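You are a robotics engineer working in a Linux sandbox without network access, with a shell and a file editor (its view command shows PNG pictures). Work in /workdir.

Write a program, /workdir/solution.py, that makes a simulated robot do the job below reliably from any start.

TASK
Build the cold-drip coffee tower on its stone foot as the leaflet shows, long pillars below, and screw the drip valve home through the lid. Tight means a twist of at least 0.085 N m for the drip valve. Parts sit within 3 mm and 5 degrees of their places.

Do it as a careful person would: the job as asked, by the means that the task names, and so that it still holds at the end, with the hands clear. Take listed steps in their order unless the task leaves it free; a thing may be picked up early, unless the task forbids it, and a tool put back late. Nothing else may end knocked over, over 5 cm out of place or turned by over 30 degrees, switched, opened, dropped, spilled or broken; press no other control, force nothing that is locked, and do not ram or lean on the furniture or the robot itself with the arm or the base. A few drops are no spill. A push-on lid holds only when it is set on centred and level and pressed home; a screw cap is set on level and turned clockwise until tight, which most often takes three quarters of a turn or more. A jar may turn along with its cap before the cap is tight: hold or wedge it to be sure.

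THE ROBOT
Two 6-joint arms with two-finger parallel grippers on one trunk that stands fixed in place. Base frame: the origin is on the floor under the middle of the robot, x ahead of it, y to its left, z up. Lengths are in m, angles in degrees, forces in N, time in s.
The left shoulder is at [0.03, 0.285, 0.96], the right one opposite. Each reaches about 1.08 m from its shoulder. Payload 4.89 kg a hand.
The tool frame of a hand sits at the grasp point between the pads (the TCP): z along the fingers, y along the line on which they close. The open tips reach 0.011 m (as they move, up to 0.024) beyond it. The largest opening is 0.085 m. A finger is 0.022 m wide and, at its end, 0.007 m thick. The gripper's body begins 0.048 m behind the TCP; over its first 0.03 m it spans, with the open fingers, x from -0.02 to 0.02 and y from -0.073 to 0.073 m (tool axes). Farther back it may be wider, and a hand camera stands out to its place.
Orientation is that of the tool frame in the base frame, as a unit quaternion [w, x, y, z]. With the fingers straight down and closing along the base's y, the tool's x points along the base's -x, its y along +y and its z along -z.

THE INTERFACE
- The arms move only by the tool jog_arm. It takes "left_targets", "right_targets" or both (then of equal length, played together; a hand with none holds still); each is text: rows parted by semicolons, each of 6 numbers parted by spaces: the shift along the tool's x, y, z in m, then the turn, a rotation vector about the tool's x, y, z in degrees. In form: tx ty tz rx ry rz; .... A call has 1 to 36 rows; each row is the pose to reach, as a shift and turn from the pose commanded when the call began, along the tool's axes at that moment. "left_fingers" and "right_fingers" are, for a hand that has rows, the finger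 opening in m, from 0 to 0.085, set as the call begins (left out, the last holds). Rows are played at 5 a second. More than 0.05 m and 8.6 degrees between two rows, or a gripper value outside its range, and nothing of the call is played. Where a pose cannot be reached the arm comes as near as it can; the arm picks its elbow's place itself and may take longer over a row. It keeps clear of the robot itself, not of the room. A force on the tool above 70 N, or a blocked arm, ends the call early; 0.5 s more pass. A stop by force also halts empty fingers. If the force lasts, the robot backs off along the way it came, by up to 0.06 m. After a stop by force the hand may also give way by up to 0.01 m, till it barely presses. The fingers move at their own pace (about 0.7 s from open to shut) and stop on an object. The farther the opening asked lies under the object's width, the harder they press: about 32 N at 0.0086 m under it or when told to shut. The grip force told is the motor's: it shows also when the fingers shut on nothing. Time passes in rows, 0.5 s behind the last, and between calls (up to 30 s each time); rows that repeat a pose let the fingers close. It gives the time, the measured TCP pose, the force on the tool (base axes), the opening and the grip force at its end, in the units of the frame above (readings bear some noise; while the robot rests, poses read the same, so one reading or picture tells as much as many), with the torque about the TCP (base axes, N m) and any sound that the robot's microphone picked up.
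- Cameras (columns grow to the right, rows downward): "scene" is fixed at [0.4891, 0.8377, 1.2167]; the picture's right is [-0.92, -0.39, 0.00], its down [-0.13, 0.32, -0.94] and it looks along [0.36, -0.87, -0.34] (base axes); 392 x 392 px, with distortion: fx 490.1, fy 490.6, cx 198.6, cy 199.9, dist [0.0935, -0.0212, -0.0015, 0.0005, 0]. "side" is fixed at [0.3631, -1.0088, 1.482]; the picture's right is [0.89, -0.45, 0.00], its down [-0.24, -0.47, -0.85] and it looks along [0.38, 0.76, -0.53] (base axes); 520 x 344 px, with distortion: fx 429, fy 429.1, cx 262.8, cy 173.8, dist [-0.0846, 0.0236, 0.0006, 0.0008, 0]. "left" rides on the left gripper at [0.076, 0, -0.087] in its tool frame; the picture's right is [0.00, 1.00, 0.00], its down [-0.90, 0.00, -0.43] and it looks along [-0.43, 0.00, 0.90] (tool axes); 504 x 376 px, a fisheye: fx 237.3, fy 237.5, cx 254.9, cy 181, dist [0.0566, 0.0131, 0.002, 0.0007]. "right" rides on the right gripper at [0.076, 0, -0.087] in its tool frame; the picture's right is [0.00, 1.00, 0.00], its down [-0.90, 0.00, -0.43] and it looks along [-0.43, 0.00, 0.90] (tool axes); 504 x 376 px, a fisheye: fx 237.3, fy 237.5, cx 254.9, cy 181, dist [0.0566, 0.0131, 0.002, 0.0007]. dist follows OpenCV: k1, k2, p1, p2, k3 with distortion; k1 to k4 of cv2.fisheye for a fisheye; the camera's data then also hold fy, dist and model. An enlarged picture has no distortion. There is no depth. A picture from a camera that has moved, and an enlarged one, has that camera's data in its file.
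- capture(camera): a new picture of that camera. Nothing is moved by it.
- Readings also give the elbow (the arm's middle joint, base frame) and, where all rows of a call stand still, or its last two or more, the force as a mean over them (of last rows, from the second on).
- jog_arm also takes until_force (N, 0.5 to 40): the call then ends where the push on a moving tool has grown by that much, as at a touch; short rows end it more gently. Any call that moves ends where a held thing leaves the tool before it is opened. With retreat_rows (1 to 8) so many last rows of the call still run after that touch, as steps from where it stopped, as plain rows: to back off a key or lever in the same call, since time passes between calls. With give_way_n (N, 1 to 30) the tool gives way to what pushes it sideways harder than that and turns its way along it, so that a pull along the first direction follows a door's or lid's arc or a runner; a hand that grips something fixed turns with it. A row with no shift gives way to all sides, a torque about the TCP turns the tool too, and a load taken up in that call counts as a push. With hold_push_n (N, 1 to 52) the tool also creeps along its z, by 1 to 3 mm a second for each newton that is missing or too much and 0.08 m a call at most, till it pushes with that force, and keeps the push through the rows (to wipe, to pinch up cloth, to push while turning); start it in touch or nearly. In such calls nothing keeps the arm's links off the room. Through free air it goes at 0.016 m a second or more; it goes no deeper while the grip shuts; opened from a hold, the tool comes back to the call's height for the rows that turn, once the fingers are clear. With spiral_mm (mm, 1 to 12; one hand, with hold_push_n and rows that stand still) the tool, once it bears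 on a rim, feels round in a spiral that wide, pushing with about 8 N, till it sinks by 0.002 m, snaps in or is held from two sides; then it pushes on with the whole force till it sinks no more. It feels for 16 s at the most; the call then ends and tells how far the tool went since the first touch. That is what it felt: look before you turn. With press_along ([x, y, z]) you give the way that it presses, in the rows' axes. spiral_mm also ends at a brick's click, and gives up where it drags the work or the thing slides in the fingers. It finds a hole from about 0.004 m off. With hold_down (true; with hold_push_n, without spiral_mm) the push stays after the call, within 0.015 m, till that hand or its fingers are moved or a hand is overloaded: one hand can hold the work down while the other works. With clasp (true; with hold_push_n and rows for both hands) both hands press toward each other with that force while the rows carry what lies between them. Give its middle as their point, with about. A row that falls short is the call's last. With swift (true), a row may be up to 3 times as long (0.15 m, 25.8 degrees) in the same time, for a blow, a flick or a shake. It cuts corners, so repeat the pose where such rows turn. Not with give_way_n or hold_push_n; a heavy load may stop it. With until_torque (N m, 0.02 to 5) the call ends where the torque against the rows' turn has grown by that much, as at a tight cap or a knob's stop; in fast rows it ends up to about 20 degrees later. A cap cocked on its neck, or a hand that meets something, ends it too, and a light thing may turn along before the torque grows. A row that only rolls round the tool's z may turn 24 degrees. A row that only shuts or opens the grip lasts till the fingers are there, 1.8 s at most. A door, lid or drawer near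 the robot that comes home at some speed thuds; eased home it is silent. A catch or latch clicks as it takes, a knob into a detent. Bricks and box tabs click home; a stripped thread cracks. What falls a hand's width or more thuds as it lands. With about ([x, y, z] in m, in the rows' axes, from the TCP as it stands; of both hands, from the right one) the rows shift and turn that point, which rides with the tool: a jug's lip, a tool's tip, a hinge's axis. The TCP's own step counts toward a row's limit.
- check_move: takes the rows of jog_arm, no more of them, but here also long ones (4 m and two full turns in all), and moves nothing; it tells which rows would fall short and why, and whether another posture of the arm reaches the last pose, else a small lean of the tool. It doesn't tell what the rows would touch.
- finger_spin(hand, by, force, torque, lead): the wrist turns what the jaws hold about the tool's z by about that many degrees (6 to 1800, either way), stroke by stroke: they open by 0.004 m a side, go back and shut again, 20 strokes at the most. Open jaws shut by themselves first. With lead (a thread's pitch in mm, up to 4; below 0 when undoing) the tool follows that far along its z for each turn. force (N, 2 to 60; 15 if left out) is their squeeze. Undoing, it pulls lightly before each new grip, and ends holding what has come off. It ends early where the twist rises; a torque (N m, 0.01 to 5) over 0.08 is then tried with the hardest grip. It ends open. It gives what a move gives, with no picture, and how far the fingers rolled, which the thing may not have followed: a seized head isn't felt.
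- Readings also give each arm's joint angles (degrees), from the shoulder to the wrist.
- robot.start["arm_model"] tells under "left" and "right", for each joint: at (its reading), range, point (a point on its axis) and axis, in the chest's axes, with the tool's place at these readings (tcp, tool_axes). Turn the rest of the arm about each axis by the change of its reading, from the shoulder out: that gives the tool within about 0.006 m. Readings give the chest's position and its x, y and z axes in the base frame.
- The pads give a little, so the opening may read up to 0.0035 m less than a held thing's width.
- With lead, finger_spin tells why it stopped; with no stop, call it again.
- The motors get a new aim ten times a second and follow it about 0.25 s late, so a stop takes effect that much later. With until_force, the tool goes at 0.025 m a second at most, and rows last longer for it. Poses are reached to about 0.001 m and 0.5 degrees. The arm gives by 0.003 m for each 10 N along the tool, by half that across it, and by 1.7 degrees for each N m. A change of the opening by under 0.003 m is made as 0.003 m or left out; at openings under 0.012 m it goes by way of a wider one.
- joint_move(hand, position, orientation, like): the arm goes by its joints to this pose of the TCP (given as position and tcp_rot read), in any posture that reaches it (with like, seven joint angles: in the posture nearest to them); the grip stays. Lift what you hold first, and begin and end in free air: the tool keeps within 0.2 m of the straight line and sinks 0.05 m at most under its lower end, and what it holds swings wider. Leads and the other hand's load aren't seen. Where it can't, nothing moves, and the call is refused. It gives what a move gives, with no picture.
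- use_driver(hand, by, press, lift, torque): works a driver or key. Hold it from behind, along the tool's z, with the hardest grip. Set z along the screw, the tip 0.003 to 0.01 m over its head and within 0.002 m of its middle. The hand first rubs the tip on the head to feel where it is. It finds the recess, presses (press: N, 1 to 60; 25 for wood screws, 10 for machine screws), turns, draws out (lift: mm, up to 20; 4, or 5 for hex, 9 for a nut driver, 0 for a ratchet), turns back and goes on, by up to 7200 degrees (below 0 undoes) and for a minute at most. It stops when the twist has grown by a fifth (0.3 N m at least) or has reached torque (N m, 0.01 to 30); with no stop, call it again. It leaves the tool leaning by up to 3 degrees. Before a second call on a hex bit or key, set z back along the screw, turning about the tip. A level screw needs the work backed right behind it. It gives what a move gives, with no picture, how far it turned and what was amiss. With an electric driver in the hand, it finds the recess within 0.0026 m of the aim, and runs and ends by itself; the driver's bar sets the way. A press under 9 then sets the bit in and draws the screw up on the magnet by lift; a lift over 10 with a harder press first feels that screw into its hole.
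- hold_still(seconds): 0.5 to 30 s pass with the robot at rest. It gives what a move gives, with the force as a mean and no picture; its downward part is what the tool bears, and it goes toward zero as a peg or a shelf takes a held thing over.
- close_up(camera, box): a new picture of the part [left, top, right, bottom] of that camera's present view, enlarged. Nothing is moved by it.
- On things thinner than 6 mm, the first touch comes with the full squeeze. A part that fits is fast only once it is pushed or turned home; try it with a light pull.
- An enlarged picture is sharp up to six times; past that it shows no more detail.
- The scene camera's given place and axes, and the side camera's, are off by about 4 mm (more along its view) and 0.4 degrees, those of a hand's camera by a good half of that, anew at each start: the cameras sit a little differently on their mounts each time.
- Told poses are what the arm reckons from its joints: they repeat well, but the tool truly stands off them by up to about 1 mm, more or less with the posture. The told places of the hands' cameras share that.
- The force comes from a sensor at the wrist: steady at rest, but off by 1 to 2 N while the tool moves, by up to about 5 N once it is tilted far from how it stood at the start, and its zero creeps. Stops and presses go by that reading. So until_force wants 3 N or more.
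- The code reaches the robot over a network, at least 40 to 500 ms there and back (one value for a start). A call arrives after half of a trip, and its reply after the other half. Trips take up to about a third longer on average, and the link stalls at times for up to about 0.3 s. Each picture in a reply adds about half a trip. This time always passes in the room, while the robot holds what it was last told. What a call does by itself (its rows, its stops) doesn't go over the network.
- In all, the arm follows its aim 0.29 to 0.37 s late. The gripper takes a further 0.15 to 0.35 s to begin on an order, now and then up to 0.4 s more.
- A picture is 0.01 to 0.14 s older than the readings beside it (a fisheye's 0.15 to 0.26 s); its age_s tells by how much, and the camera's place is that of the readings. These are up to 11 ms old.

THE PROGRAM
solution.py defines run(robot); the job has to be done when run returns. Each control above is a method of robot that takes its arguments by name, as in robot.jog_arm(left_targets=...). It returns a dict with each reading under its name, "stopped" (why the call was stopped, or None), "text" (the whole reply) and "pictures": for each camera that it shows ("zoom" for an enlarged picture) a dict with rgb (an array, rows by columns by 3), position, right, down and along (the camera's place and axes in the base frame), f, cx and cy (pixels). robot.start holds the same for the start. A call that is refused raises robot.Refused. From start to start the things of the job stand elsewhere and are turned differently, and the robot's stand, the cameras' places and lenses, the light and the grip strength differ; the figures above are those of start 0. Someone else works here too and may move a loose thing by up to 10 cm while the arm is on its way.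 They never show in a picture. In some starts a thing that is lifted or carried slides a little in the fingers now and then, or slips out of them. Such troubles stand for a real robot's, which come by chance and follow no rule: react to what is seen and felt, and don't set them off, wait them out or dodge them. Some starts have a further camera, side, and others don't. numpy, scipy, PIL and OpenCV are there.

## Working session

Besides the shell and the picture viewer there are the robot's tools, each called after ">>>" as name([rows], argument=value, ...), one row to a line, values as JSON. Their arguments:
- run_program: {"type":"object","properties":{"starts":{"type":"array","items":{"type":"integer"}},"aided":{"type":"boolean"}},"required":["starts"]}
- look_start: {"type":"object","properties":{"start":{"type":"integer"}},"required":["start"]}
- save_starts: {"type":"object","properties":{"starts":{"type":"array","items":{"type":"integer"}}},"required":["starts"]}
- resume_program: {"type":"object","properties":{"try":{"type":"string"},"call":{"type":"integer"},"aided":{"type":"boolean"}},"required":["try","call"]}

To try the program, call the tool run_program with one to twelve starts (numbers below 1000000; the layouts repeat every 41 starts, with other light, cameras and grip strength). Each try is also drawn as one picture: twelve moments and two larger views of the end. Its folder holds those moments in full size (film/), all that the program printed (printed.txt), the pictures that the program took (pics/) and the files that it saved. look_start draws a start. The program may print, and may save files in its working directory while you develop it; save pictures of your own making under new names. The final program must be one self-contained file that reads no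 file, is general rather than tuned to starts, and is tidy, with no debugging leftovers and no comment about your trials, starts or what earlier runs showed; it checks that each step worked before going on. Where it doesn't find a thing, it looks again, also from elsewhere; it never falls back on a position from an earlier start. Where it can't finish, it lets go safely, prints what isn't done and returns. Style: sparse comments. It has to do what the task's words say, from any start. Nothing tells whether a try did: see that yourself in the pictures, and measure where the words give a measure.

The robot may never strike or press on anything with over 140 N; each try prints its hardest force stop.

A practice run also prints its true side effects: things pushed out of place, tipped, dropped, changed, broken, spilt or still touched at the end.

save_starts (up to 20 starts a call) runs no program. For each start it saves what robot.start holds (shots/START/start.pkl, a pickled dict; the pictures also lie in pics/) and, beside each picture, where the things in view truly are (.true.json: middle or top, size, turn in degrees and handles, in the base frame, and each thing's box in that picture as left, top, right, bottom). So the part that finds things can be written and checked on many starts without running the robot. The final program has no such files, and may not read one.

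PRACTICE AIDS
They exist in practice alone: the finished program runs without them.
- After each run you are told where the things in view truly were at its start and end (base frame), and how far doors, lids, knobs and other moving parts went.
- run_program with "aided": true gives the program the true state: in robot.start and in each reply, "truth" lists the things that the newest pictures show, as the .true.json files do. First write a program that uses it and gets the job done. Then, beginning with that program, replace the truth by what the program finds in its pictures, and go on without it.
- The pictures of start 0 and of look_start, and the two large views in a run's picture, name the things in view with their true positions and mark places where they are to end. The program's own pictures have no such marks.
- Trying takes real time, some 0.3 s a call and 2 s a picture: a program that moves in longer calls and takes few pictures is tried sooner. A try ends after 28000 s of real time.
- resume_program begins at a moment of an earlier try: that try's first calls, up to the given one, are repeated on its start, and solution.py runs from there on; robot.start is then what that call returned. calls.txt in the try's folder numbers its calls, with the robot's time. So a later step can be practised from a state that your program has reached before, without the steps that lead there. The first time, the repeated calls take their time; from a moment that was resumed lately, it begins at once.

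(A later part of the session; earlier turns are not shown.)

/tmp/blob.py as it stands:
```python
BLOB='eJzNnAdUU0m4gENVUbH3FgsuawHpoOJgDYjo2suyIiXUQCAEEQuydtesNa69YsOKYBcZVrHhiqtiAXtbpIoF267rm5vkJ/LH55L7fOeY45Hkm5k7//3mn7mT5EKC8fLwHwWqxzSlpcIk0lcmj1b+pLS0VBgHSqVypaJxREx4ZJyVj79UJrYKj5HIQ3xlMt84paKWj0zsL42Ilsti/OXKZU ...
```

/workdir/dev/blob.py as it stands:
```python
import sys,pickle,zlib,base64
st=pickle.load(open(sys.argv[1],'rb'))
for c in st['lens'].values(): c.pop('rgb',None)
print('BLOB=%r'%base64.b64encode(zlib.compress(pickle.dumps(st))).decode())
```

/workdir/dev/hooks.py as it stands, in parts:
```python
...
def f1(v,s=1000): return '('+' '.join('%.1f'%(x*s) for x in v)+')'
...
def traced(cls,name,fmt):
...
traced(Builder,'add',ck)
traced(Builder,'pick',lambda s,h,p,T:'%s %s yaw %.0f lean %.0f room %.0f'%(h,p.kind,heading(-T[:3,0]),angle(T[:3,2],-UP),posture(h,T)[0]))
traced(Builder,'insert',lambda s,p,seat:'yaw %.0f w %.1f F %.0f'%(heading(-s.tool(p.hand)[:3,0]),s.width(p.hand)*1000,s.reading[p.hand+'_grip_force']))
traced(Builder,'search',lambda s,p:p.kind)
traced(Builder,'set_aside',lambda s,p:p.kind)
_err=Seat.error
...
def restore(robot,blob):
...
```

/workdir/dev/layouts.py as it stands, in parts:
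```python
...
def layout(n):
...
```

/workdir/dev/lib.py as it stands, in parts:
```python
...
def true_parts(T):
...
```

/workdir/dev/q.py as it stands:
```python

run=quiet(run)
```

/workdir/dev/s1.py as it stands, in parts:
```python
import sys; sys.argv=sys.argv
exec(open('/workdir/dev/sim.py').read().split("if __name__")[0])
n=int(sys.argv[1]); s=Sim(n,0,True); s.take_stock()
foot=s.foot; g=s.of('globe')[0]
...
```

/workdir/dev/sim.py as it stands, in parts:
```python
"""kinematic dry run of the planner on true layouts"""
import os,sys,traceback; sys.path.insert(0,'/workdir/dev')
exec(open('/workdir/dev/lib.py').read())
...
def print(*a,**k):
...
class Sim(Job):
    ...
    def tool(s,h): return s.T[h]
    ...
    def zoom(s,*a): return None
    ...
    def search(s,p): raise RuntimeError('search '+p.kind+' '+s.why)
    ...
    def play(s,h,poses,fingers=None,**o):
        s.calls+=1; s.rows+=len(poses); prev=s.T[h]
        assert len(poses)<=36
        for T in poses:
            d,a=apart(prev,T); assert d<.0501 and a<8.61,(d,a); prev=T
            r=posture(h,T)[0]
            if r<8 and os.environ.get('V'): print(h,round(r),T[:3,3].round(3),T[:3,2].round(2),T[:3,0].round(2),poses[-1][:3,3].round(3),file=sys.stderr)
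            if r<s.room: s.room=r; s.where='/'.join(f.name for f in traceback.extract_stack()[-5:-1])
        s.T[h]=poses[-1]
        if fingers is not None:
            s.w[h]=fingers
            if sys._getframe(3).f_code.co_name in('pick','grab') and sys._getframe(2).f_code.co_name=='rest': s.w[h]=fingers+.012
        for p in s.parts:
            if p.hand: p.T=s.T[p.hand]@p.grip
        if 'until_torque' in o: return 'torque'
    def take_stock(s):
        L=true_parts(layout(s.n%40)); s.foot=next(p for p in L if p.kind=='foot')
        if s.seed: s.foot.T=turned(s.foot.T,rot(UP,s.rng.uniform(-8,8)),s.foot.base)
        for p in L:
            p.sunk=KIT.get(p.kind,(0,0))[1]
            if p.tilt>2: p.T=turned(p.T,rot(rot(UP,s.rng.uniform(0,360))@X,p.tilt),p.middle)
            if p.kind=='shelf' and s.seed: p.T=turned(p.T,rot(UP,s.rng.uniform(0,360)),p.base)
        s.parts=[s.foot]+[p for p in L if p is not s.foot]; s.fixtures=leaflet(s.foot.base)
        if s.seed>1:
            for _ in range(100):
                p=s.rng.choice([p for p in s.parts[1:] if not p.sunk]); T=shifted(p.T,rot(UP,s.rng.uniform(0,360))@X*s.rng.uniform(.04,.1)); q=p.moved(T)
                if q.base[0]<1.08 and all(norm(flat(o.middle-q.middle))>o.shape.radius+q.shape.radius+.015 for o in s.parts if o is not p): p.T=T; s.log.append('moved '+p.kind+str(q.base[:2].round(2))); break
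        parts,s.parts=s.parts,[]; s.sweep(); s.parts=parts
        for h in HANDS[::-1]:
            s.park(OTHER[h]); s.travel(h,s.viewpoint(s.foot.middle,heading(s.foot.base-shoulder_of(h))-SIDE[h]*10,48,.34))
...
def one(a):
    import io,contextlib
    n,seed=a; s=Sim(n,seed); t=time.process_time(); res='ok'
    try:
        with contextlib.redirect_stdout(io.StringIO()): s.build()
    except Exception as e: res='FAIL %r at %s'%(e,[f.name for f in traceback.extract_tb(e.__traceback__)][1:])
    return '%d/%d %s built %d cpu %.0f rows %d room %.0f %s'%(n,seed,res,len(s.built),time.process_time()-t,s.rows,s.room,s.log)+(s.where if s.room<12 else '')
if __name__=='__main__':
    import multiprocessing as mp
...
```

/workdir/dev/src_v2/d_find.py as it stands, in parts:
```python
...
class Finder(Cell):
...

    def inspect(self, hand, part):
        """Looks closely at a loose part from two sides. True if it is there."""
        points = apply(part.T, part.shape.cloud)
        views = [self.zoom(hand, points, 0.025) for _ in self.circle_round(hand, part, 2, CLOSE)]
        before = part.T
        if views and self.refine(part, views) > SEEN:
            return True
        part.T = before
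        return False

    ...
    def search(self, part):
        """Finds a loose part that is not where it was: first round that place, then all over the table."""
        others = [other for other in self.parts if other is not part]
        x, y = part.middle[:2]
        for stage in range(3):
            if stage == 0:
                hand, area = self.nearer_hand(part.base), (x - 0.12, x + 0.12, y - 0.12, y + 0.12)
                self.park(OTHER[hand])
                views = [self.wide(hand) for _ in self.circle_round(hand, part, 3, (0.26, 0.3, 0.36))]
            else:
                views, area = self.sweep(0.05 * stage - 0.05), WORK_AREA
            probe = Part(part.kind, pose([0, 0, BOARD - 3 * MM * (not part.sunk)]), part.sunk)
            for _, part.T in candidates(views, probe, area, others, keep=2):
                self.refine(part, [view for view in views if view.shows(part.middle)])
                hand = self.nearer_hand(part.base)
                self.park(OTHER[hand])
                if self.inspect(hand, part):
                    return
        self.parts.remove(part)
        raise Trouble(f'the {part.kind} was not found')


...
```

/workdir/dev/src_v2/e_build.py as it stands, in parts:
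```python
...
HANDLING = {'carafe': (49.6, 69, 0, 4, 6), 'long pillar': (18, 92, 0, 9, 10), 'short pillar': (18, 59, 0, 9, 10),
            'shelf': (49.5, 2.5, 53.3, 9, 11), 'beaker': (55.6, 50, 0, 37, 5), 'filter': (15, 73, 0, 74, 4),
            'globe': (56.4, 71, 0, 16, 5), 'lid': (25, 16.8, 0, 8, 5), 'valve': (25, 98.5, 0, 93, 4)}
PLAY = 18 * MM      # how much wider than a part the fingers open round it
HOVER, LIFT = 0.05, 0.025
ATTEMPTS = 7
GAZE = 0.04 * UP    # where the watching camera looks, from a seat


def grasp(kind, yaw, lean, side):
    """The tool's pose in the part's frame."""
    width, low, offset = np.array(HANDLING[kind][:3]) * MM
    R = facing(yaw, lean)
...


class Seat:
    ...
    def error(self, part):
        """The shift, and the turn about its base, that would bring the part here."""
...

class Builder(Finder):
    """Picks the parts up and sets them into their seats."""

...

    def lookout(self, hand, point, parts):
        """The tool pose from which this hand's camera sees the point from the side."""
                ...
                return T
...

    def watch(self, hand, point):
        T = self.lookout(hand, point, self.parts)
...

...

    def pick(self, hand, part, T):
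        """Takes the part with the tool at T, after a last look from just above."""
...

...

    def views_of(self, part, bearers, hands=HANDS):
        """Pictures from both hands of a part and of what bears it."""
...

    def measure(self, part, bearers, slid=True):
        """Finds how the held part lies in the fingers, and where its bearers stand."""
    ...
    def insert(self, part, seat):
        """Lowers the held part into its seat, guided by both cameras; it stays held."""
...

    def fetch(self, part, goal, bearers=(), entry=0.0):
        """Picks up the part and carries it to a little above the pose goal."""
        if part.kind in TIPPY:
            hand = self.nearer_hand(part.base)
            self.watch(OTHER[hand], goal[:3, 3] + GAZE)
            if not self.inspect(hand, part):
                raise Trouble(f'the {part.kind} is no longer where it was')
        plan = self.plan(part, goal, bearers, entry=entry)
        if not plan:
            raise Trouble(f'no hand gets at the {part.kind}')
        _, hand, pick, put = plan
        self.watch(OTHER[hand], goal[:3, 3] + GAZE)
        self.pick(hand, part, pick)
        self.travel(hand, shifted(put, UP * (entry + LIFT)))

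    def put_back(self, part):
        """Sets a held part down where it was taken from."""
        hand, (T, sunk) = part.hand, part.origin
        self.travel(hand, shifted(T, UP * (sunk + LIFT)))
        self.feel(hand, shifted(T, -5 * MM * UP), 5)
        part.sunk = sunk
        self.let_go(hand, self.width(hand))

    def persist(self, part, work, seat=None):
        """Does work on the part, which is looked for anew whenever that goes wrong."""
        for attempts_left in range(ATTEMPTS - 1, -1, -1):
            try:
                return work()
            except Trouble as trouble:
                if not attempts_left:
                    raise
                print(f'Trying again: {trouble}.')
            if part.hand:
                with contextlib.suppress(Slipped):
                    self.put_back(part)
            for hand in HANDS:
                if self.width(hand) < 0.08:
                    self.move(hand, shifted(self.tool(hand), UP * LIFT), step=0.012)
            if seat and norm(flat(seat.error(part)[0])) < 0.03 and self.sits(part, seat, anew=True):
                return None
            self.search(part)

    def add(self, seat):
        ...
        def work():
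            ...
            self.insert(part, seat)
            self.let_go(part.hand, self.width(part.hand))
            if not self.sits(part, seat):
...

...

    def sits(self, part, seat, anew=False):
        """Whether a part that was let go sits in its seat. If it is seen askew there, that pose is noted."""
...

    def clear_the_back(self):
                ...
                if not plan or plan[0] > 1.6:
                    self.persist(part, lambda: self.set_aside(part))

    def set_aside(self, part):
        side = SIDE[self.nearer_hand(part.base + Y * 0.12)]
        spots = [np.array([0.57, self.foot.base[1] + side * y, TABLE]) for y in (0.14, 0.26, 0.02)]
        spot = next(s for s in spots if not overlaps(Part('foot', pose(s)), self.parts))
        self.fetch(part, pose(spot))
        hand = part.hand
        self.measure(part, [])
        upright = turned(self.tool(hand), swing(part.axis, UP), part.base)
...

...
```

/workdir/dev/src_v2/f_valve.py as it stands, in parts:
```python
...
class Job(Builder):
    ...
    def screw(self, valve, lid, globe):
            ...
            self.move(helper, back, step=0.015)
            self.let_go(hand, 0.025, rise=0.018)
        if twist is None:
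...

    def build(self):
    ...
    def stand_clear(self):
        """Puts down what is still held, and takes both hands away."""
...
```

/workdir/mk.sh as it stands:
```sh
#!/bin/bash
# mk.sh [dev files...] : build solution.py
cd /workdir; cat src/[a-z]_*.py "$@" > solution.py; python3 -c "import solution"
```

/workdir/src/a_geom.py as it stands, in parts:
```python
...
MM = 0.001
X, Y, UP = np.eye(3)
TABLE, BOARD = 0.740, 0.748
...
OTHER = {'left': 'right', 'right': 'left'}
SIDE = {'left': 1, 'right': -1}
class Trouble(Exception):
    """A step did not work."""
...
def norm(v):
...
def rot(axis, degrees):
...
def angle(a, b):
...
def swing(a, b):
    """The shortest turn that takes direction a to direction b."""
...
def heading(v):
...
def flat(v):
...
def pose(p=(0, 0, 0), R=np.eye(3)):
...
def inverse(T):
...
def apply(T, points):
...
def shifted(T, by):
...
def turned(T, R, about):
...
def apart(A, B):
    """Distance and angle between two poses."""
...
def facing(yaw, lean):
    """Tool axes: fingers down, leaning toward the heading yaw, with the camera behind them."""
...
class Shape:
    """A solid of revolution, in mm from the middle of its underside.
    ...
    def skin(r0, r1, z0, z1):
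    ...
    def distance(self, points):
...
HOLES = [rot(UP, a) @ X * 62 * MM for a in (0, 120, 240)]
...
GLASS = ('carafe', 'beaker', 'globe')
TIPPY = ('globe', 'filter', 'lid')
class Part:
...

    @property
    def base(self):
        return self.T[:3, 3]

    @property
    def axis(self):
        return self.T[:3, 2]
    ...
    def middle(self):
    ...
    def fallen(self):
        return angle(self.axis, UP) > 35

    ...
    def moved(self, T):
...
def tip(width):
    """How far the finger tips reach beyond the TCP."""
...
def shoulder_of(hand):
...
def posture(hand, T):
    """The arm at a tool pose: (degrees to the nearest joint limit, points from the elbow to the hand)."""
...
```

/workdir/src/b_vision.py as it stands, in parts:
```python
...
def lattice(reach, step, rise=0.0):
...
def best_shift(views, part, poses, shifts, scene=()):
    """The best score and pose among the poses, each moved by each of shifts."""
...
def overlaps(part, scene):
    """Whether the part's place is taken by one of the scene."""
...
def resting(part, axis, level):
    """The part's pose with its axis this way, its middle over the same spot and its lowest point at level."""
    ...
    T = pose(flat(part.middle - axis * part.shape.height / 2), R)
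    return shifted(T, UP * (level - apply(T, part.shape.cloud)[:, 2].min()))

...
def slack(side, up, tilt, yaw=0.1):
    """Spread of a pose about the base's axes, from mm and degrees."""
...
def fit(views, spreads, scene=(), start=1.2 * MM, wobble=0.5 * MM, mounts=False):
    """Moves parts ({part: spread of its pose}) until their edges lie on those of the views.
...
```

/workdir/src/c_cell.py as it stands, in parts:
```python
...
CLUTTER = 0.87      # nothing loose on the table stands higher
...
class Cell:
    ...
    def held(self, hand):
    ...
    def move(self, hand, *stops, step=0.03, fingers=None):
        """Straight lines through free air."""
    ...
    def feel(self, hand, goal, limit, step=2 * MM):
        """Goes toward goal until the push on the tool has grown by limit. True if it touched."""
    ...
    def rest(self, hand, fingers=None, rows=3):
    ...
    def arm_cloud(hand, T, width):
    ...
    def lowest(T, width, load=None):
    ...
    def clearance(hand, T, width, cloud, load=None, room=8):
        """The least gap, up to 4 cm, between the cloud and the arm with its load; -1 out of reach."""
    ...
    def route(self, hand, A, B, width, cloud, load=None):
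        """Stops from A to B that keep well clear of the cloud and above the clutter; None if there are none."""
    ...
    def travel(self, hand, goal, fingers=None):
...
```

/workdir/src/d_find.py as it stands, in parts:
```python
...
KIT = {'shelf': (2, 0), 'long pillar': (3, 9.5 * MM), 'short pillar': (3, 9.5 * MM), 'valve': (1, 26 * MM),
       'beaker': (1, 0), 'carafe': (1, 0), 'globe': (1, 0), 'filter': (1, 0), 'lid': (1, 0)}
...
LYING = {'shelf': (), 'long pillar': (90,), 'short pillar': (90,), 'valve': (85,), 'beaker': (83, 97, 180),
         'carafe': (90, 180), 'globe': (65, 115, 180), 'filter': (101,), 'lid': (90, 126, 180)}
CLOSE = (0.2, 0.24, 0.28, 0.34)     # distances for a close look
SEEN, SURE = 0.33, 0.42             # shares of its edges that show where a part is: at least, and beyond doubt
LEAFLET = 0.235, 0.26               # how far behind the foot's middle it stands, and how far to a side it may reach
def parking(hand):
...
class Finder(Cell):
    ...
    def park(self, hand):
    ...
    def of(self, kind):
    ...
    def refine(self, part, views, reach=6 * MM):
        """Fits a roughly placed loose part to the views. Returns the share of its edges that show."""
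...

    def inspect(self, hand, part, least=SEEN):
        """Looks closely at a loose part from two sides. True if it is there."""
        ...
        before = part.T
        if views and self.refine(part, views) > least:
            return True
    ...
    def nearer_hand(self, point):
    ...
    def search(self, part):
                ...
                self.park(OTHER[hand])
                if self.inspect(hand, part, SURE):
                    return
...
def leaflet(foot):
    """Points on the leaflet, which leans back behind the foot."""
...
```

```bash
cd /workdir; python3 - <<'E'
def sub(s,a,b,new):
    i=s.index(a); j=s.index(b,i); return s[:i]+new+s[j:]
def rep(s,a,b):
    assert s.count(a)==1,(a,s.count(a)); return s.replace(a,b)
p='src/d_find.py'; s=open(p).read()
s=rep(s,"def inspect(self, hand, part, least=SEEN):","def inspect(self, hand, part):")
s=rep(s,"self.refine(part, views) > least","self.refine(part, views) > (SEEN if part.kind in GLASS else SURE)")
s=rep(s,"self.inspect(hand, part, SURE)","self.inspect(hand, part)")
s=rep(s,"SEEN, SURE = 0.33, 0.42 ","SEEN, SURE = 0.33, 0.43 ")
open(p,'w').write(s)

p='src/e_build.py'; s=open(p).read()
s=rep(s,"PLAY = 18 * MM ","""# kind: the width at which it is taken up after a fall, and the heights on its axis where that can be done (mm)
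FALLEN_GRIP = {'long pillar': (18.2, 64, 50, 34), 'short pillar': (18.2, 38, 24), 'valve': (6, 72, 56, 40),
               'filter': (5, 44, 30), 'lid': (58, 11), 'carafe': (72, 24), 'beaker': (55.6, 17), 'globe': (55.4, 5)}
PLAY = 18 * MM """)
s=sub(s,"class Builder(Finder):","    def lookout(",'''class Planner(Finder):
    """Chooses hands, grasps and ways."""

    def __init__(self, robot):
        super().__init__(robot)
        self.misses = []    # tool poses at which the fingers ran into something

    def cost_at(self, hand, T, width, rise, ground, others, touched):
        """How awkward it is to hold a part with the tool at T, and to come or go by rise; None if that can't be done."""
        room = min(posture(hand, T)[0], posture(hand, shifted(T, rise))[0])
        if room < 14 or self.lowest(T, width) < ground + MM:
            return None
        gap = min(self.clearance(hand, shifted(T, rise * share), opening(width), others) for share in (0, 0.5, 1))
        if gap < 3 * MM or self.clearance(hand, T, (width + opening(width)) / 2, touched) < -1.5 * MM:
            return None
        askew = abs((heading(-T[:3, 0]) - heading(T[:3, 3] - shoulder_of(hand)) + 180) % 360 - 180)
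        missed = sum(far < 0.01 and turn < 20 for far, turn in (apart(T, miss) for miss in self.misses))
        return 3 * max(0, 1 - gap / 0.02) + max(0, 36 - room) / 16 + askew / 70 + 2 * missed

    def holds(self, hand, part, lean, side, rise, others, touched):
        """The ways round to hold the part by its top as it stands: {yaw: (cost, tool pose)}."""
        width, ground, found = HANDLING[part.kind][0] * MM, min(BOARD, part.bottom), {}
        for yaw in range(0, 360, 12):
            T = part.T @ grasp(part.kind, yaw, lean, side)
            cost = self.cost_at(hand, T, width, part.axis * rise, ground, others, touched)
            if cost is not None:
                found[yaw] = cost, T
        return found

    def at_goal(self, part, goal, bearers, parts):
        """Points to keep off while the part is set down, and points that the fingers may come close to."""
        return self.cloud(p for p in parts if p is not part and p not in bearers), self.cloud([part.moved(goal), *bearers])

    def plans(self, part, goal, bearers, parts, entry):
        """Ways to take the part to the pose goal, best first: (cost, hand, tool pose there, tool pose at the goal)."""
        here = self.cloud(p for p in parts if p is not part), apply(part.T, part.shape.cloud)
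        there, found = self.at_goal(part, goal, bearers, parts), []
        for hand, lean, side in itertools.product(HANDS, LEANS, (1, -1) if part.shape.holed else (0,)):
            picks = self.holds(hand, part, lean, side, HOVER, *here)
            puts = picks and self.holds(hand, part.moved(goal), lean, side, entry + LIFT, *there)
            pairs = [(picks[a][0] + puts[b][0], a, b) for a in picks for b in puts if not (part.shape.holed and (a - b) % 120)]
            if pairs:
                cost, a, b = min(pairs)
                cost += abs(lean - 17) / 25 + 0.5 * (hand != self.nearer_hand(part.base))
                found.append((cost, hand, picks[a][1], puts[b][1]))
        return sorted(found, key=lambda plan: plan[0])

''')
s=sub(s,"    def watch(self","    def views_of(",'''    def can_carry(self, hand, part, T, width, start, end, cloud):
        """Whether the hand that holds the part with the tool at T has a free way from start to end."""
        load = part.moved(part.T)
        load.grip = inverse(T) @ part.T
        return self.route(hand, start, end, width, cloud, load) is not None

    def watched(self, hand, part, goal, parts):
        """Points for the hand to keep off while the other one watches the goal."""
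        stand = self.lookout(OTHER[hand], goal[:3, 3] + GAZE, parts)
        return np.vstack([self.cloud(p for p in parts if p is not part), self.arm_cloud(OTHER[hand], stand, 0.085)])

    def plan(self, part, goal, bearers, parts, entry):
        """The best of the plans that has free ways to the part and on to the goal, or None."""
        width = HANDLING[part.kind][0] * MM
        for cost, hand, pick, put in self.plans(part, goal, bearers, parts, entry)[:8]:
            cloud = self.watched(hand, part, goal, parts)
            if (self.route(hand, parking(hand), shifted(pick, part.axis * HOVER), opening(width), cloud) and
                    self.can_carry(hand, part, pick, width, shifted(pick, UP * (part.sunk + LIFT)),
                                   shifted(put, UP * (entry + LIFT)), cloud)):
                return cost, hand, pick, put
        return None

    def fallen_picks(self, part):
        """Ways to take up a fallen part that leave its top free, best first: (cost, hand, the part's pose, tool pose)."""
        width, *heights = np.array(FALLEN_GRIP[part.kind]) * MM
        here, found = (self.cloud(p for p in self.parts if p is not part), apply(part.T, part.shape.cloud)), []
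        for axis in (part.axis, -part.axis) if 'pillar' in part.kind else (part.axis,):
            lying = pose(part.middle - axis * part.shape.height / 2, rot(UP, heading(axis)) @ rot(Y, angle(axis, UP)))
            for yaw, lean in itertools.product(range(0, 360, 15), range(-180, 180, 12)):
                R = lying[:3, :3] @ facing(yaw, lean)
                if abs(lean) < 70 or angle(R[:, 2], -UP) > 38 or abs(R[2, 1]) > max(0.05, 0.3 * abs(axis[2])):
                    continue
                for hand, height in itertools.product(HANDS, heights):
                    for depth in np.array([14, 9, 7, 5, 3]) * MM:
                        T = pose(apply(lying, UP * height) - R[:, 2] * (tip(width) - depth), R)
                        cost = self.cost_at(hand, T, width, -R[:, 2] * HOVER, min(BOARD, part.bottom), *here)
                        if cost is not None:
                            cost += angle(R[:, 2], -UP) / 40 + 0.5 * (hand != self.nearer_hand(part.base))
                            found.append((cost + heights.index(height) / 8 + max(0, 7 - depth / MM) / 5, hand, lying, T))
                            break
        return sorted(found, key=lambda pick: pick[0])

    def meetings(self, giver, part, pick, puts):
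        """Ways to hand over a part that was picked up at pick, best first: (the giver's pose, the taker's, its put)."""
        taker, place, found = OTHER[giver], np.array([MEETING[0], self.foot.base[1], MEETING[1]]), []
        widths = {giver: FALLEN_GRIP[part.kind][0] * MM, taker: HANDLING[part.kind][0] * MM}
        for yaw, lean, roll in itertools.product(range(0, 121, 20), range(15, 76, 15), range(0, 360, 30)):
            offer = pose(place, facing(-SIDE[giver] * yaw, lean) @ rot(UP, roll))
            there, room = offer @ inverse(pick) @ part.T, posture(giver, offer)[0]
            if room < 20 or there[2, 2] < -0.1:
                continue
            for (lean, (cost, put)), yaw in itertools.product(puts.items(), range(0, 360, 30)):
                take = there @ grasp(part.kind, yaw, lean, 0)
                cramp = max(0, 45 - room) + max(0, 45 - posture(taker, take)[0])
                found.append((cost + cramp / 16 + (apart(pick, offer)[1] + apart(take, put)[1]) / 90, offer, take, put, there))
        others = self.cloud(p for p in self.parts if p is not part)
        for _, offer, take, put, there in sorted(found, key=lambda meeting: meeting[0])[:400]:
            poses = {giver: (offer, shifted(offer, -offer[:3, 2] * HOVER)), taker: (take, shifted(take, there[:3, 2] * HOVER))}
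            clouds = {hand: self.arm_cloud(hand, poses[hand][0], opening(widths[hand])) for hand in HANDS}
            if all(self.lowest(T, 0.085) > CLUTTER and self.clearance(hand, T, 0.085, others, room=18) > 0.025 and
                   self.clearance(hand, T, opening(widths[hand]), clouds[OTHER[hand]]) > 5 * MM
                   for hand in HANDS for T in poses[hand]):
                yield offer, take, put

    def relay(self, part, goal, bearers, entry):
        """How one hand takes up a fallen part and the other takes it over: (giver, pick, offer, take, put), or None."""
        there, puts = self.at_goal(part, goal, bearers, self.parts), {hand: {} for hand in HANDS}
        for hand, lean in itertools.product(HANDS, LEANS[:5]):
            ways = self.holds(hand, part.moved(goal), lean, 0, entry + LIFT, *there).values()
            if ways:
                cost, put = min(ways, key=lambda way: way[0])
                puts[hand][lean] = cost + abs(lean - 17) / 25, put
        others, width = self.cloud(p for p in self.parts if p is not part), FALLEN_GRIP[part.kind][0] * MM
        for _, giver, part.T, pick in [pick for pick in self.fallen_picks(part) if puts[OTHER[pick[1]]]][:12]:
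            taker = OTHER[giver]
            if not self.route(giver, parking(giver), shifted(pick, -pick[:3, 2] * HOVER), opening(width), others):
                continue
            for offer, take, put in itertools.islice(self.meetings(giver, part, pick, puts[taker]), 4):
                offered = part.moved(offer @ inverse(pick) @ part.T)
                if (self.can_carry(giver, part, pick, width, shifted(pick, UP * LIFT), offer, others) and
                        self.can_carry(taker, offered, take, HANDLING[part.kind][0] * MM, take,
                                       shifted(put, UP * (entry + LIFT)), self.watched(taker, part, goal, self.parts))):
                    return giver, pick, offer, take, put
        return None


class Builder(Planner):
    """Picks the parts up and sets them into their seats."""

    def watch(self, hand, point):
        T = self.lookout(hand, point, self.parts)
        if apart(T, self.tool(hand))[0] > 0.03:
            self.travel(hand, T, fingers=0.085)

    def take(self, hand, part, G, width, side):
        """Comes in from the side given and closes the fingers on the part with the grasp G."""
        T = part.T @ G
        self.move(hand, shifted(T, side * 0.03))
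        if self.feel(hand, T, 6, step=4 * MM):
            short = (self.tool(hand) - T)[:3, 3] @ side
            self.move(hand, shifted(self.tool(hand), side * (HOVER if short > 2.5 * MM else 2 * MM)))
            if short > 2.5 * MM:
                self.misses.append(T)
                raise Trouble(f'the fingers met something on their way to the {part.kind}')
        self.rest(hand, width - 12 * MM, rows=6)
        if abs(self.width(hand) - width) > min(4 * MM, 0.7 * width):
            self.let_go(hand, side * HOVER, width)
            raise Trouble(f'the fingers did not close on the {part.kind}')
        grip = inverse(self.tool(hand)) @ part.T
        grip = turned(grip, swing(grip[:3, 2], grip[:3, 2] * [1, 0, 1]), np.zeros(3))
        grip[1, 3] = inverse(G)[1, 3]
        part.hand, part.grip, part.width, part.origin = hand, grip, self.width(hand), None

    def pick(self, hand, part, T, width):
        """Lifts the part with the tool at T, after a last look from just above."""
        G, before, side = inverse(part.T) @ T, part.T, -T[:3, 2] if part.fallen else part.axis
        self.travel(hand, shifted(T, side * HOVER), fingers=opening(width))
        view = self.zoom(hand, apply(part.T, part.shape.cloud))
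        part.T = best_shift([view], part, [part.T], lattice(4 * MM, MM), self.parts)[1]
        if fit([view], {part: slack(3, 0.5, 1, 2)}, self.parts)[part] < SEEN:
            part.T = before
            raise Trouble(f'the {part.kind} is no longer where it was')
        self.take(hand, part, G, width, side)
        if part.sunk:
            self.fixtures = np.vstack([self.fixtures, part.base + Shape.skin(0, 0.012, 0, part.sunk)])
        sunk, part.sunk = part.sunk, 0.0
        part.origin = self.tool(hand), sunk
        self.move(hand, shifted(self.tool(hand), side * sunk + UP * LIFT), step=8 * MM)

    def let_go(self, hand, away=UP * HOVER, width=None):
        part = self.held(hand)
        if part:
            part.hand = None
        self.rest(hand, opening(width or self.width(hand)), rows=6)
        self.move(hand, shifted(self.tool(hand), away), step=0.012)

''')
s=sub(s,"    def fetch(self","    def persist(",'''    def fetch(self, part, goal, bearers=(), entry=0.0):
        """Picks up the part and carries it to a little above the pose goal."""
        gaze = goal[:3, 3] + GAZE
        if part.kind in TIPPY and not part.fallen:
            hand = self.nearer_hand(part.base)
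            self.watch(OTHER[hand], gaze)
            if not self.inspect(hand, part):
                raise Trouble(f'the {part.kind} is no longer where it was')
        plan = self.relay(part, goal, bearers, entry) if part.fallen else self.plan(part, goal, bearers, self.parts, entry)
        if not plan:
            raise Trouble(f'no hand gets at the {part.kind}')
        if part.fallen:
            self.hand_over(part, *plan[:-1])
            self.watch(OTHER[part.hand], gaze)
        else:
            _, hand, pick, _ = plan
            self.watch(OTHER[hand], gaze)
            self.pick(hand, part, pick, HANDLING[part.kind][0] * MM)
        self.travel(part.hand, shifted(plan[-1], UP * (entry + LIFT)))

    def hand_over(self, part, giver, pick, offer, take):
        """Takes up a fallen part with one hand and passes it, top first, to the other."""
        taker, width = OTHER[giver], HANDLING[part.kind][0] * MM
        G = inverse(offer @ inverse(pick) @ part.T) @ take
        self.park(taker)
        self.pick(giver, part, pick, FALLEN_GRIP[part.kind][0] * MM)
        self.travel(giver, offer)
        self.travel(taker, shifted(part.T @ G, part.axis * HOVER), fingers=opening(width))
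        self.measure(part, [])
        self.take(taker, part, G, width, part.axis)
        self.let_go(giver, -offer[:3, 2] * HOVER)

    def free_spot(self, near):
        spots = [np.array([0.57, self.foot.base[1] + y, TABLE]) for y in (-0.38, -0.26, -0.14, 0.14, 0.26, 0.38)]
        return min((spot for spot in spots if not overlaps(Part('foot', pose(spot)), self.parts)), key=lambda s: norm(s - near))

    def put_down(self, part):
        """Sets a held part back where it was taken from, or else on a free spot of the table."""
        hand = part.hand
        T, sunk = part.origin or (pose(self.free_spot(parking(hand)[:3, 3]), facing(0, 19)), 0.0)
        if not part.origin:
            T = shifted(T, UP * (TABLE - self.lowest(T, self.width(hand), part)))
        self.travel(hand, shifted(T, UP * (sunk + LIFT)))
        self.feel(hand, shifted(T, -5 * MM * UP), 5)
        part.sunk = sunk
        self.let_go(hand)

''')
s=s.replace("self.put_back(","self.put_down(").replace("self.let_go(part.hand, self.width(part.hand))","self.let_go(part.hand)")
s=sub(s,"        side = SIDE[self.nearer_hand(part.base + Y","        hand = part.hand\n        self.measure(part, [])","""        side = SIDE[self.nearer_hand(part.base + Y * 0.12)]
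        self.fetch(part, pose(self.free_spot(self.foot.base + Y * 0.14 * side)))
""")
s=rep(s,"self.let_go(hand, self.width(hand))","self.let_go(hand)")
s=rep(s,"ATTEMPTS = 7\n","LEANS = (12, 19, 26, 34, 42, 51, 60)\nMEETING = 0.6, 1.02  # how far ahead, and how high, one hand passes a part to the other\nATTEMPTS = 7\n")
s=rep(s,"def grasp(kind","""def opening(width):
    return min(width + PLAY, 0.085)


def grasp(kind""")
open(p,'w').write(s)
p='src/a_geom.py'; s=open(p).read()
s=rep(s,"    @property\n    def fallen","""    @property
    def bottom(self):
        return apply(self.T, self.shape.cloud)[:, 2].min()

    @property
    def fallen""")
open(p,'w').write(s)
p='src/b_vision.py'; s=open(p).read()
s=rep(s,"level - apply(T, part.shape.cloud)[:, 2].min()","level - part.moved(T).bottom")
open(p,'w').write(s)
p='src/f_valve.py'; s=open(p).read()
s=rep(s,"self.let_go(hand, 0.025, rise=0.018)","self.let_go(hand, UP * 0.018, 0.025)").replace("self.put_back(","self.put_down(")
open(p,'w').write(s)
p='dev/hooks.py'; s=open(p).read()
s=rep(s,"lambda s,h,p,T:'%s %s yaw","lambda s,h,p,T,w:'%s %s yaw")
s=rep(s,"traced(Builder,'set_aside'","traced(Builder,'hand_over',lambda s,p,g,*T:'%s by %s '%(p.kind,g)+' '.join('z%s x%s'%(f1(t[:3,2],1),f1(t[:3,0],1)) for t in T))\ntraced(Builder,'set_aside'")
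open(p,'w').write(s)
E
cat >> dev/sim.py <<'E'
E
cat > dev/simfall.py <<'E'
"""kinematic dry run: each part falls once to a random pose"""
import sys; sys.path.insert(0,'/workdir/dev')
src=open('/workdir/dev/sim.py').read().replace("if __name__=='__main__':","if False:").replace("in('pick','grab')","in('take',)")
exec(src)
class Fall(Sim):
    def add(s,seat):
        loose=[p for p in s.of(seat.kind) if p not in s.built]; p=min(loose,key=lambda p:norm(p.base-s.foot.base))
        if LYING[p.kind] and s.rng.uniform()<(.5 if p.kind not in GLASS else .3):
            if p.sunk: s.fixtures=np.vstack([s.fixtures,p.base+Shape.skin(0,.012,0,p.sunk)])
            others=[o for o in s.parts if o is not p]; cl=s.cloud(others)
            for _ in range(200):
                t=s.rng.uniform(0,.8); q=Part(p.kind,pose(p.base*(1-t)+s.foot.base*t+flat(s.rng.normal(0,.05,3))))
                tilt=s.rng.choice(LYING[p.kind]) if p.kind!='lid' else s.rng.choice([180,180,170,90,126]); w=s.rng.uniform(0,360)
                q.T=resting(q,rot(UP,w)@rot(Y,tilt)@UP,BOARD)
                if q.shape.distance(apply(inverse(q.T),cl)).min()>0 and not overlaps(q,others) and q.middle[0]<s.foot.base[0]+.2: break
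            p.T,p.sunk=q.T,0; t0=time.process_time(); s.room=99
            tag='%s %d/%d at%s'%(p.kind,tilt,w,((q.middle-s.foot.base)[:2]*100).round().astype(int))
            keep=[o for o in loose if o is not p]; 
            for o in keep: s.built.append(o)
            try:
                r=Job.add(s,seat); s.log.append('ok %s %.0fs r%.0f'%(tag,time.process_time()-t0,s.room))
            except RuntimeError as e:
                s.log.append('FAIL %s %.0fs %s n=%d'%(tag,time.process_time()-t0,str(e).split(': ')[-1],len(s.fallen_picks(p)) if p.fallen else -1)); p.T=seat.T; p.hand=None; s.built.append(p); r=p
                for h in HANDS: s.T[h]=parking(h)
            for o in keep: s.built.remove(o)
            return r
        return Job.add(s,seat)
    def put_down(s,p): pass
def one(a):
    import io,contextlib
    n,seed=a; s=Fall(n,seed); res='ok'
    try:
        with contextlib.redirect_stdout(io.StringIO()): s.build()
    except Exception as e: res='CRASH %r at %s'%(e,[(f.name,f.lineno) for f in traceback.extract_tb(e.__traceback__)][1:])
    return '%d/%d %s\n  '%(n,seed,res)+'\n  '.join(l for l in s.log if l[:2] in('ok','FA'))
if __name__=='__main__':
    import multiprocessing as mp
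    seed=int(sys.argv[1]); ns=[int(a) for a in sys.argv[2:]] or range(40)
    with mp.Pool(2) as P:
        for r in P.imap(one,[(n,seed) for n in ns]): print(r,flush=True)
E
sed -i "s/in('pick','grab')/in('take',)/" dev/sim.py; sed -i "s/s.sweep();/s.sweep(0*X);/" dev/sim.py
export OMP_NUM_THREADS=1 OPENBLAS_NUM_THREADS=1; time python3 dev/simfall.py 1 3 5 14 22
```

```text
3/1 ok
  FAIL long pillar 90/192 at[ 10 -20] 0s no hand gets at the long pillar. n=0
  ok filter 101/87 at[ -4 -26] 2s r20
  ok short pillar 90/22 at[  3 -15] 3s r22
  ok short pillar 90/56 at[ -1 -17] 3s r32
  ok lid 180/351 at[  8 -39] 2s r20
5/1 ok
  FAIL long pillar 90/263 at[  9 -25] 1s no hand gets at the long pillar. n=0
  ok short pillar 90/359 at[  0 -13] 2s r28
  ok short pillar 90/175 at[ -1 -14] 3s r29
  ok globe 180/311 at[12  8] 9s r18
  ok lid 180/258 at[  9 -20] 4s r16
  ok valve 85/200 at[-17  -9] 3s r28
14/1 ok
  ok long pillar 90/0 at[ 9 -9] 4s r26
  ok filter 101/49 at[-11 -25] 3s r35
  ok short pillar 90/116 at[ 15 -26] 3s r24
22/1 ok
  FAIL long pillar 90/166 at[  7 -12] 1s no hand gets at the long pillar. n=0
  FAIL filter 101/260 at[  2 -33] 1s no hand gets at the filter. n=0
  ok short pillar 90/70 at[  1 -16] 3s r30
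real	1m4.999s
user	2m5.990s
sys	0m0.567s
```

```bash
cd /workdir; python3 - <<'E'
def sub(s,a,b,new):
    i=s.index(a); j=s.index(b,i); return s[:i]+new+s[j:]
def rep(s,a,b):
    assert s.count(a)==1,(a,s.count(a)); return s.replace(a,b)
p='src/e_build.py'; s=open(p).read()
s=sub(s,"    def persist(","    def sits(",'''    def persist(self, parts, work, seat=None):
        """Does work on the handiest of the parts and returns that one; it is looked for anew whenever this goes wrong."""
        for attempts_left in reversed(range(ATTEMPTS)):
            part = min(parts, key=lambda part: (part.fallen, norm(part.base - self.foot.base)))
            try:
                work(part)
                return part
            except Trouble as trouble:
                if not attempts_left:
                    raise
                print(f'Trying again: {trouble}.')
            if part.hand:
                with contextlib.suppress(Slipped):
                    self.put_down(part)
            for hand in HANDS:
                if self.width(hand) < 0.08:
                    self.move(hand, shifted(self.tool(hand), UP * LIFT), step=0.012)
            if seat and norm(flat(seat.error(part)[0])) < 0.03 and self.sits(part, seat, anew=True):
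                return part
            self.search(part)

    def add(self, seat):
        """Takes a loose part to the seat, and checks that it sits there."""
        def work(part):
            self.fetch(part, seat.T, seat.bearers, seat.entry)
            self.insert(part, seat)
            self.let_go(part.hand)
            if not self.sits(part, seat):
                raise Trouble(f'the {part.kind} does not sit in its seat')

        self.built.append(self.persist([part for part in self.of(seat.kind) if part not in self.built], work, seat))
        return self.built[-1]

''')
s=rep(s,"self.persist(part, lambda: self.set_aside(part))","self.persist([part], self.set_aside)")
open(p,'w').write(s)
E
cat > dev/cover.py <<'E'
"""share of random fallen poses that some hand can pick"""
import sys; sys.path.insert(0,'/workdir/dev')
exec(open('/workdir/dev/sim.py').read().replace("if __name__=='__main__':","if False:"))
def case(a):
    kind,n=a; s=Sim(n%40,1); rng=np.random.default_rng(n)
    L=true_parts(layout(n%40)); s.foot=foot=next(p for p in L if p.kind=='foot'); s.fixtures=leaflet(foot.base); s.parts=L
    for p in L: p.sunk=KIT.get(p.kind,(0,0))[1]
    p=rng.choice([p for p in L if p.kind==kind]); order=['carafe','long pillar','shelf','beaker','filter','short pillar','globe','lid','valve']
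    gone=order[:order.index(kind)+1]; P=[foot]
    for o in L:
        if o.kind in gone and o.sunk: s.fixtures=np.vstack([s.fixtures,o.base+Shape.skin(0,.012,0,o.sunk)])
        if o.kind not in gone+['foot']: P.append(o)
    P.append(Part('carafe',shifted(foot.T,UP*.02)))
    P+=[Part('long pillar',pose(apply(foot.T,h+UP*.015))) for h in HOLES[:2 if kind=='long pillar' else 3]]
    if kind!='long pillar': P.append(Part('shelf',shifted(foot.T,UP*.133)))
    if kind in('short pillar','lid','valve'): P+=[Part('short pillar',pose(apply(foot.T,h+UP*.142))) for h in HOLES[:2 if kind=='short pillar' else 3]]
    if kind in('lid','valve'): P+=[Part('shelf',shifted(foot.T,UP*.225)),Part('globe',shifted(foot.T,UP*.227))]
    cl=s.cloud(P)
    for _ in range(500):
        t=rng.uniform(0,.8)**2; q=Part(kind,pose(p.base*(1-t)+foot.base*t+flat(rng.normal(0,.05,3))))
        tilt=LYING[kind][-1]; w=rng.uniform(0,360)
        q.T=resting(q,rot(UP,w)@rot(Y,tilt)@UP,BOARD)
        if q.shape.distance(apply(inverse(q.T),cl)).min()>0 and not overlaps(q,P) and q.middle[0]<foot.base[0]+.2: break
    s.parts=P+[q]; t=time.process_time(); r=s.fallen_picks(q)
    return len(r),time.process_time()-t,((q.middle-foot.base)[:2]*100).round().astype(int).tolist(),round(w)
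if __name__=='__main__':
    import multiprocessing as mp
    with mp.Pool(2) as PP:
        for kind in sys.argv[1:]:
            R=PP.map(case,[(kind,n) for n in range(60)])
            print(kind,'ok %d/60'%sum(r[0]>0 for r in R),'cpu %.1f'%np.mean([r[1] for r in R]),[r[2:] for r in R if not r[0]][:12],flush=True)
E
export OMP_NUM_THREADS=1 OPENBLAS_NUM_THREADS=1; time python3 dev/cover.py 'long pillar' filter 'short pillar' lid valve
```

```text
long pillar ok 44/60 cpu 0.3 [([14, -29], 329), ([1, -35], 73), ([7, -19], 177), ([4, -19], 314), ([2, -31], 81), ([11, -26], 203), ([8, -24], 307), ([17, -15], 90), ([19, -6], 284), ([7, -17], 125), ([8, -16], 65), ([4, -26], 145)]
filter ok 54/60 cpu 0.3 [([15, -20], 108), ([4, -12], 185), ([1, -32], 256), ([0, -29], 81), ([8, -15], 306), ([2, -18], 76)]
short pillar ok 53/60 cpu 0.3 [([3, -26], 325), ([10, -19], 145), ([15, -6], 284), ([-3, -9], 162), ([8, -10], 351), ([7, -25], 240), ([8, -16], 245)]
lid ok 60/60 cpu 1.5 []
valve ok 57/60 cpu 0.2 [([-4, -39], 1), ([-3, -37], 86), ([4, -19], 336)]
real	1m24.853s
user	2m33.544s
sys	0m1.007s
```

```bash
cd /workdir; python3 - <<'E'
def sub(s,a,b,new):
    i=s.index(a); j=s.index(b,i); return s[:i]+new+s[j:]
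def rep(s,a,b):
    assert s.count(a)==1,(a,s.count(a)); return s.replace(a,b)
p='src/e_build.py'; s=open(p).read()
s=sub(s,"# kind: the width at which","PLAY = 18",'''# kind: the width at which it is taken up after a fall, and the heights on its axis where that can be done (mm)
FALLEN_GRIP = {'long pillar': (18.2, 64, 52, 40, 28, 16), 'short pillar': (18.2, 38, 30, 22, 14),
               'valve': (6, 72, 58, 44, 30), 'filter': (5, 46, 36, 26), 'lid': (58, 11), 'carafe': (72, 24),
               'beaker': (55.6, 17), 'globe': (55.4, 5)}
''')
s=rep(s,"PLAY = 18 * MM      # how much wider than a part the fingers open round it\n","")
s=sub(s,"def opening(width):","def grasp(kind",'''def grip_width(part):
    return (FALLEN_GRIP if part.fallen else HANDLING)[part.kind][0] * MM


def opening(width, cramped=False):
    """How far the fingers open round a part of this width."""
    return min(width + (11 if cramped else 18) * MM, 0.085)


''')
s=sub(s,"    def cost_at(","        askew =",'''    def cost_at(self, hand, part, T, rise, others, touched):
        """How awkward it is to hold the part with the tool at T, and to come or go by rise; None if that can't be done."""
        room, width = min(posture(hand, T)[0], posture(hand, shifted(T, rise))[0]), grip_width(part)
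        if room < 14 or self.lowest(T, width) < min(BOARD, part.bottom) + MM:
            return None
        wide, gap = opening(width, part.fallen), 0.02
        for share in (0, 0.5, 1):
            gap = min(gap, self.clearance(hand, shifted(T, rise * share), wide, others))
            if gap < (1.5 if part.fallen else 4) * MM:
                return None
        if self.clearance(hand, T, width + 9 * MM, touched) < -1.5 * MM:
            return None
''')
s=rep(s,"3 * max(0, 1 - gap / 0.02)","3 * (1 - gap / 0.02)")
s=sub(s,"        width, ground, found = HANDLING","    def at_goal",'''        poses = {yaw: part.T @ grasp(part.kind, yaw, lean, side) for yaw in range(0, 360, 12)}
        costs = {yaw: self.cost_at(hand, part, T, part.axis * rise, others, touched) for yaw, T in poses.items()}
        return {yaw: (cost, poses[yaw]) for yaw, cost in costs.items() if cost is not None}

''')
s=sub(s,"            for yaw, lean in itertools.product(range(0, 360, 15), range(-180","    def meetings",'''            for yaw, lean in itertools.product(range(0, 360, 12), range(-180, 180, 10)):
                R = lying[:3, :3] @ facing(yaw, lean)
                slant = angle(R[:, 2], -UP)
                if abs(lean) < 70 or slant > 52 or abs(R[2, 1]) > 0.42:
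                    continue
                for hand, height in itertools.product(HANDS, heights):
                    for depth in np.array([14, 9, 7, 5, 3]) * MM:
                        T = pose(apply(lying, UP * height) - R[:, 2] * (tip(width) - depth), R)
                        cost = self.cost_at(hand, part, T, -R[:, 2] * HOVER, *here)
                        if cost is not None:
                            cost += slant / 40 + 2 * abs(R[2, 1]) + 0.5 * (hand != self.nearer_hand(part.base))
                            found.append((cost + heights.index(height) / 8 + max(0, 7 - depth / MM) / 5, hand, lying, T))
                            break
        return sorted(found, key=lambda pick: pick[0])

''')
s=rep(s,"shifted(pick, -pick[:3, 2] * HOVER), opening(width), others)","shifted(pick, -pick[:3, 2] * HOVER), opening(width, True), others)")
s=rep(s,"def pick(self, hand, part, T, width):","def pick(self, hand, part, T):")
s=rep(s,"        self.travel(hand, shifted(T, side * HOVER), fingers=opening(width))\n","        width = grip_width(part)\n        self.travel(hand, shifted(T, side * HOVER), fingers=opening(width, part.fallen))\n")
s=rep(s,"self.pick(hand, part, pick, HANDLING[part.kind][0] * MM)","self.pick(hand, part, pick)")
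s=rep(s,"self.pick(giver, part, pick, FALLEN_GRIP[part.kind][0] * MM)","self.pick(giver, part, pick)")
open(p,'w').write(s)
p='dev/hooks.py'; s=open(p).read()
s=rep(s,"lambda s,h,p,T,w:'%s %s yaw","lambda s,h,p,T:'%s %s yaw")
open(p,'w').write(s)
p='src/a_geom.py'; s=open(p).read()
s=rep(s,"""        return apply(self.T, self.shape.cloud)[:, 2].min()
""","""        return (self.shape.cloud @ self.T[2, :3]).min() + self.base[2]
""")
s=rep(s,"return angle(self.axis, UP) > 35","return self.axis[2] < math.cos(math.radians(35))")
open(p,'w').write(s)
E
grep -n PLAY src/*; export OMP_NUM_THREADS=1 OPENBLAS_NUM_THREADS=1; time python3 dev/cover.py 'long pillar' filter 'short pillar' lid valve
```

```text
long pillar ok 57/60 cpu 1.1 [([4, -19], 314), ([19, -6], 284), ([2, -17], 122)]
filter ok 59/60 cpu 1.8 [([4, -12], 185)]
short pillar ok 58/60 cpu 1.1 [([15, -6], 284), ([-3, -9], 162)]
lid ok 60/60 cpu 1.6 []
valve ok 60/60 cpu 0.7 []
real	3m27.454s
user	6m25.341s
sys	0m1.955s
```

```bash
cd /workdir; cat > dev/r5.py <<'E'
def run(robot):
    j=restore(robot,BLOB); done=list(j.built); _add=j.add
    j.take_stock=j.clear_the_back=lambda:None
    def add(seat):
        if done: return done.pop(0)
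        return _add(seat)
    j.add=add
    for p in j.built:
        if 'pillar' in p.kind:
            k=sum(1 for o in j.built[:j.built.index(p)] if o.kind==p.kind)
            j.fixtures=np.vstack([j.fixtures,np.array([*(j.foot.base[:2]+[.11 if 'long' in p.kind else .045,-.165-.07*k]),BOARD])+Shape.skin(0,.012,0,.0095)])
    j.build(); j.stand_clear()
E
python3 dev/blob.py runs/025_start56/state_249.pkl > /tmp/blob.py; ./mk.sh dev/hooks.py /tmp/blob.py dev/r5.py dev/q.py; sed -n '257,263p' runs/025_start56/calls.txt
```

```text
257 520.7 s jog_arm
258 522.9 s jog_arm
259 525.1 s jog_arm
260 525.3 s capture
261 525.5 s capture
262 527.5 s jog_arm
263 533.1 s jog_arm
```

>>> resume_program(try="runs/025_start56", call=262, aided=true)

```text
start 56: the program ran to its end; ended at 1159 s after 260 calls; force stops 0; side effects: none; picture: runs/026_start56/film.png
truly, at the start (base frame, m): tower foot middle [0.785, -0.03, 0.752], turned -90.0 degrees; long pillar middle [0.895, -0.195, 0.812], turned -90.0 degrees; long pillar middle [0.895, -0.265, 0.812], turned -90.0 degrees; long pillar middle [0.895, -0.335, 0.812], turned -90.0 degrees; ring shelf middle [0.782, 0.179, 0.757], turned -90.0 degrees; short pillar middle [0.83, -0.195, 0.795], turned -90.0 degrees; short pillar middle [0.83, -0.265, 0.795], turned -90.0 degrees; short pillar middle [0.83, -0.335, 0.795], turned -90.0 degrees; ring shelf middle [0.918, 0.311, 0.757], turned -90.0 degrees; coffee carafe middle [0.749, 0.306, 0.791], turned -179.0 degrees; grounds beaker middle [0.744, -0.205, 0.786], turned -90.0 degrees; stemmed filter middle [0.846, -0.422, 0.793], turned 73.0 degrees; water globe middle [0.966, 0.073, 0.786], turned 174.0 degrees; globe lid middle [0.96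, -0.288, 0.753], turned 76.0 degrees; drip valve middle [0.742, -0.4, 0.803], turned 90.0 degrees; pillar board middle [0.81, -0.305, 0.756], turned -90.0 degrees
truly, at the end (base frame, m): tower foot middle [0.785, -0.03, 0.752], turned -90.0 degrees; long pillar middle [0.847, -0.029, 0.819], turned -53.0 degrees; long pillar middle [0.754, 0.024, 0.819], turned -5.0 degrees; long pillar middle [0.754, -0.083, 0.819], turned -54.0 degrees; ring shelf middle [0.784, -0.029, 0.883], turned -90.0 degrees; short pillar middle [0.846, -0.029, 0.929], turned -67.0 degrees; short pillar middle [0.753, 0.025, 0.929], turned -90.0 degrees; short pillar middle [0.753, -0.083, 0.929], turned -174.0 degrees; ring shelf middle [0.784, -0.029, 0.976], turned -90.0 degrees; coffee carafe middle [0.785, -0.029, 0.803], turned 157.0 degrees; grounds beaker middle [0.785, -0.029, 0.894], turned -78.0 degrees; stemmed filter middle [0.783, -0.03, 0.905], turned 97.0 degrees; water globe middle [0.784, -0.028, 1.01], turned -175.0 degrees; globe lid middle [0.784, -0.029, 1.057], turned 86.0 degrees; drip valve middle [0.784, -0.028, 1.029], turned 113.0 degrees
Trying again: the short pillar is no longer where it was.
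The tower stands, and the valve is tight at 0.21 N m.
```

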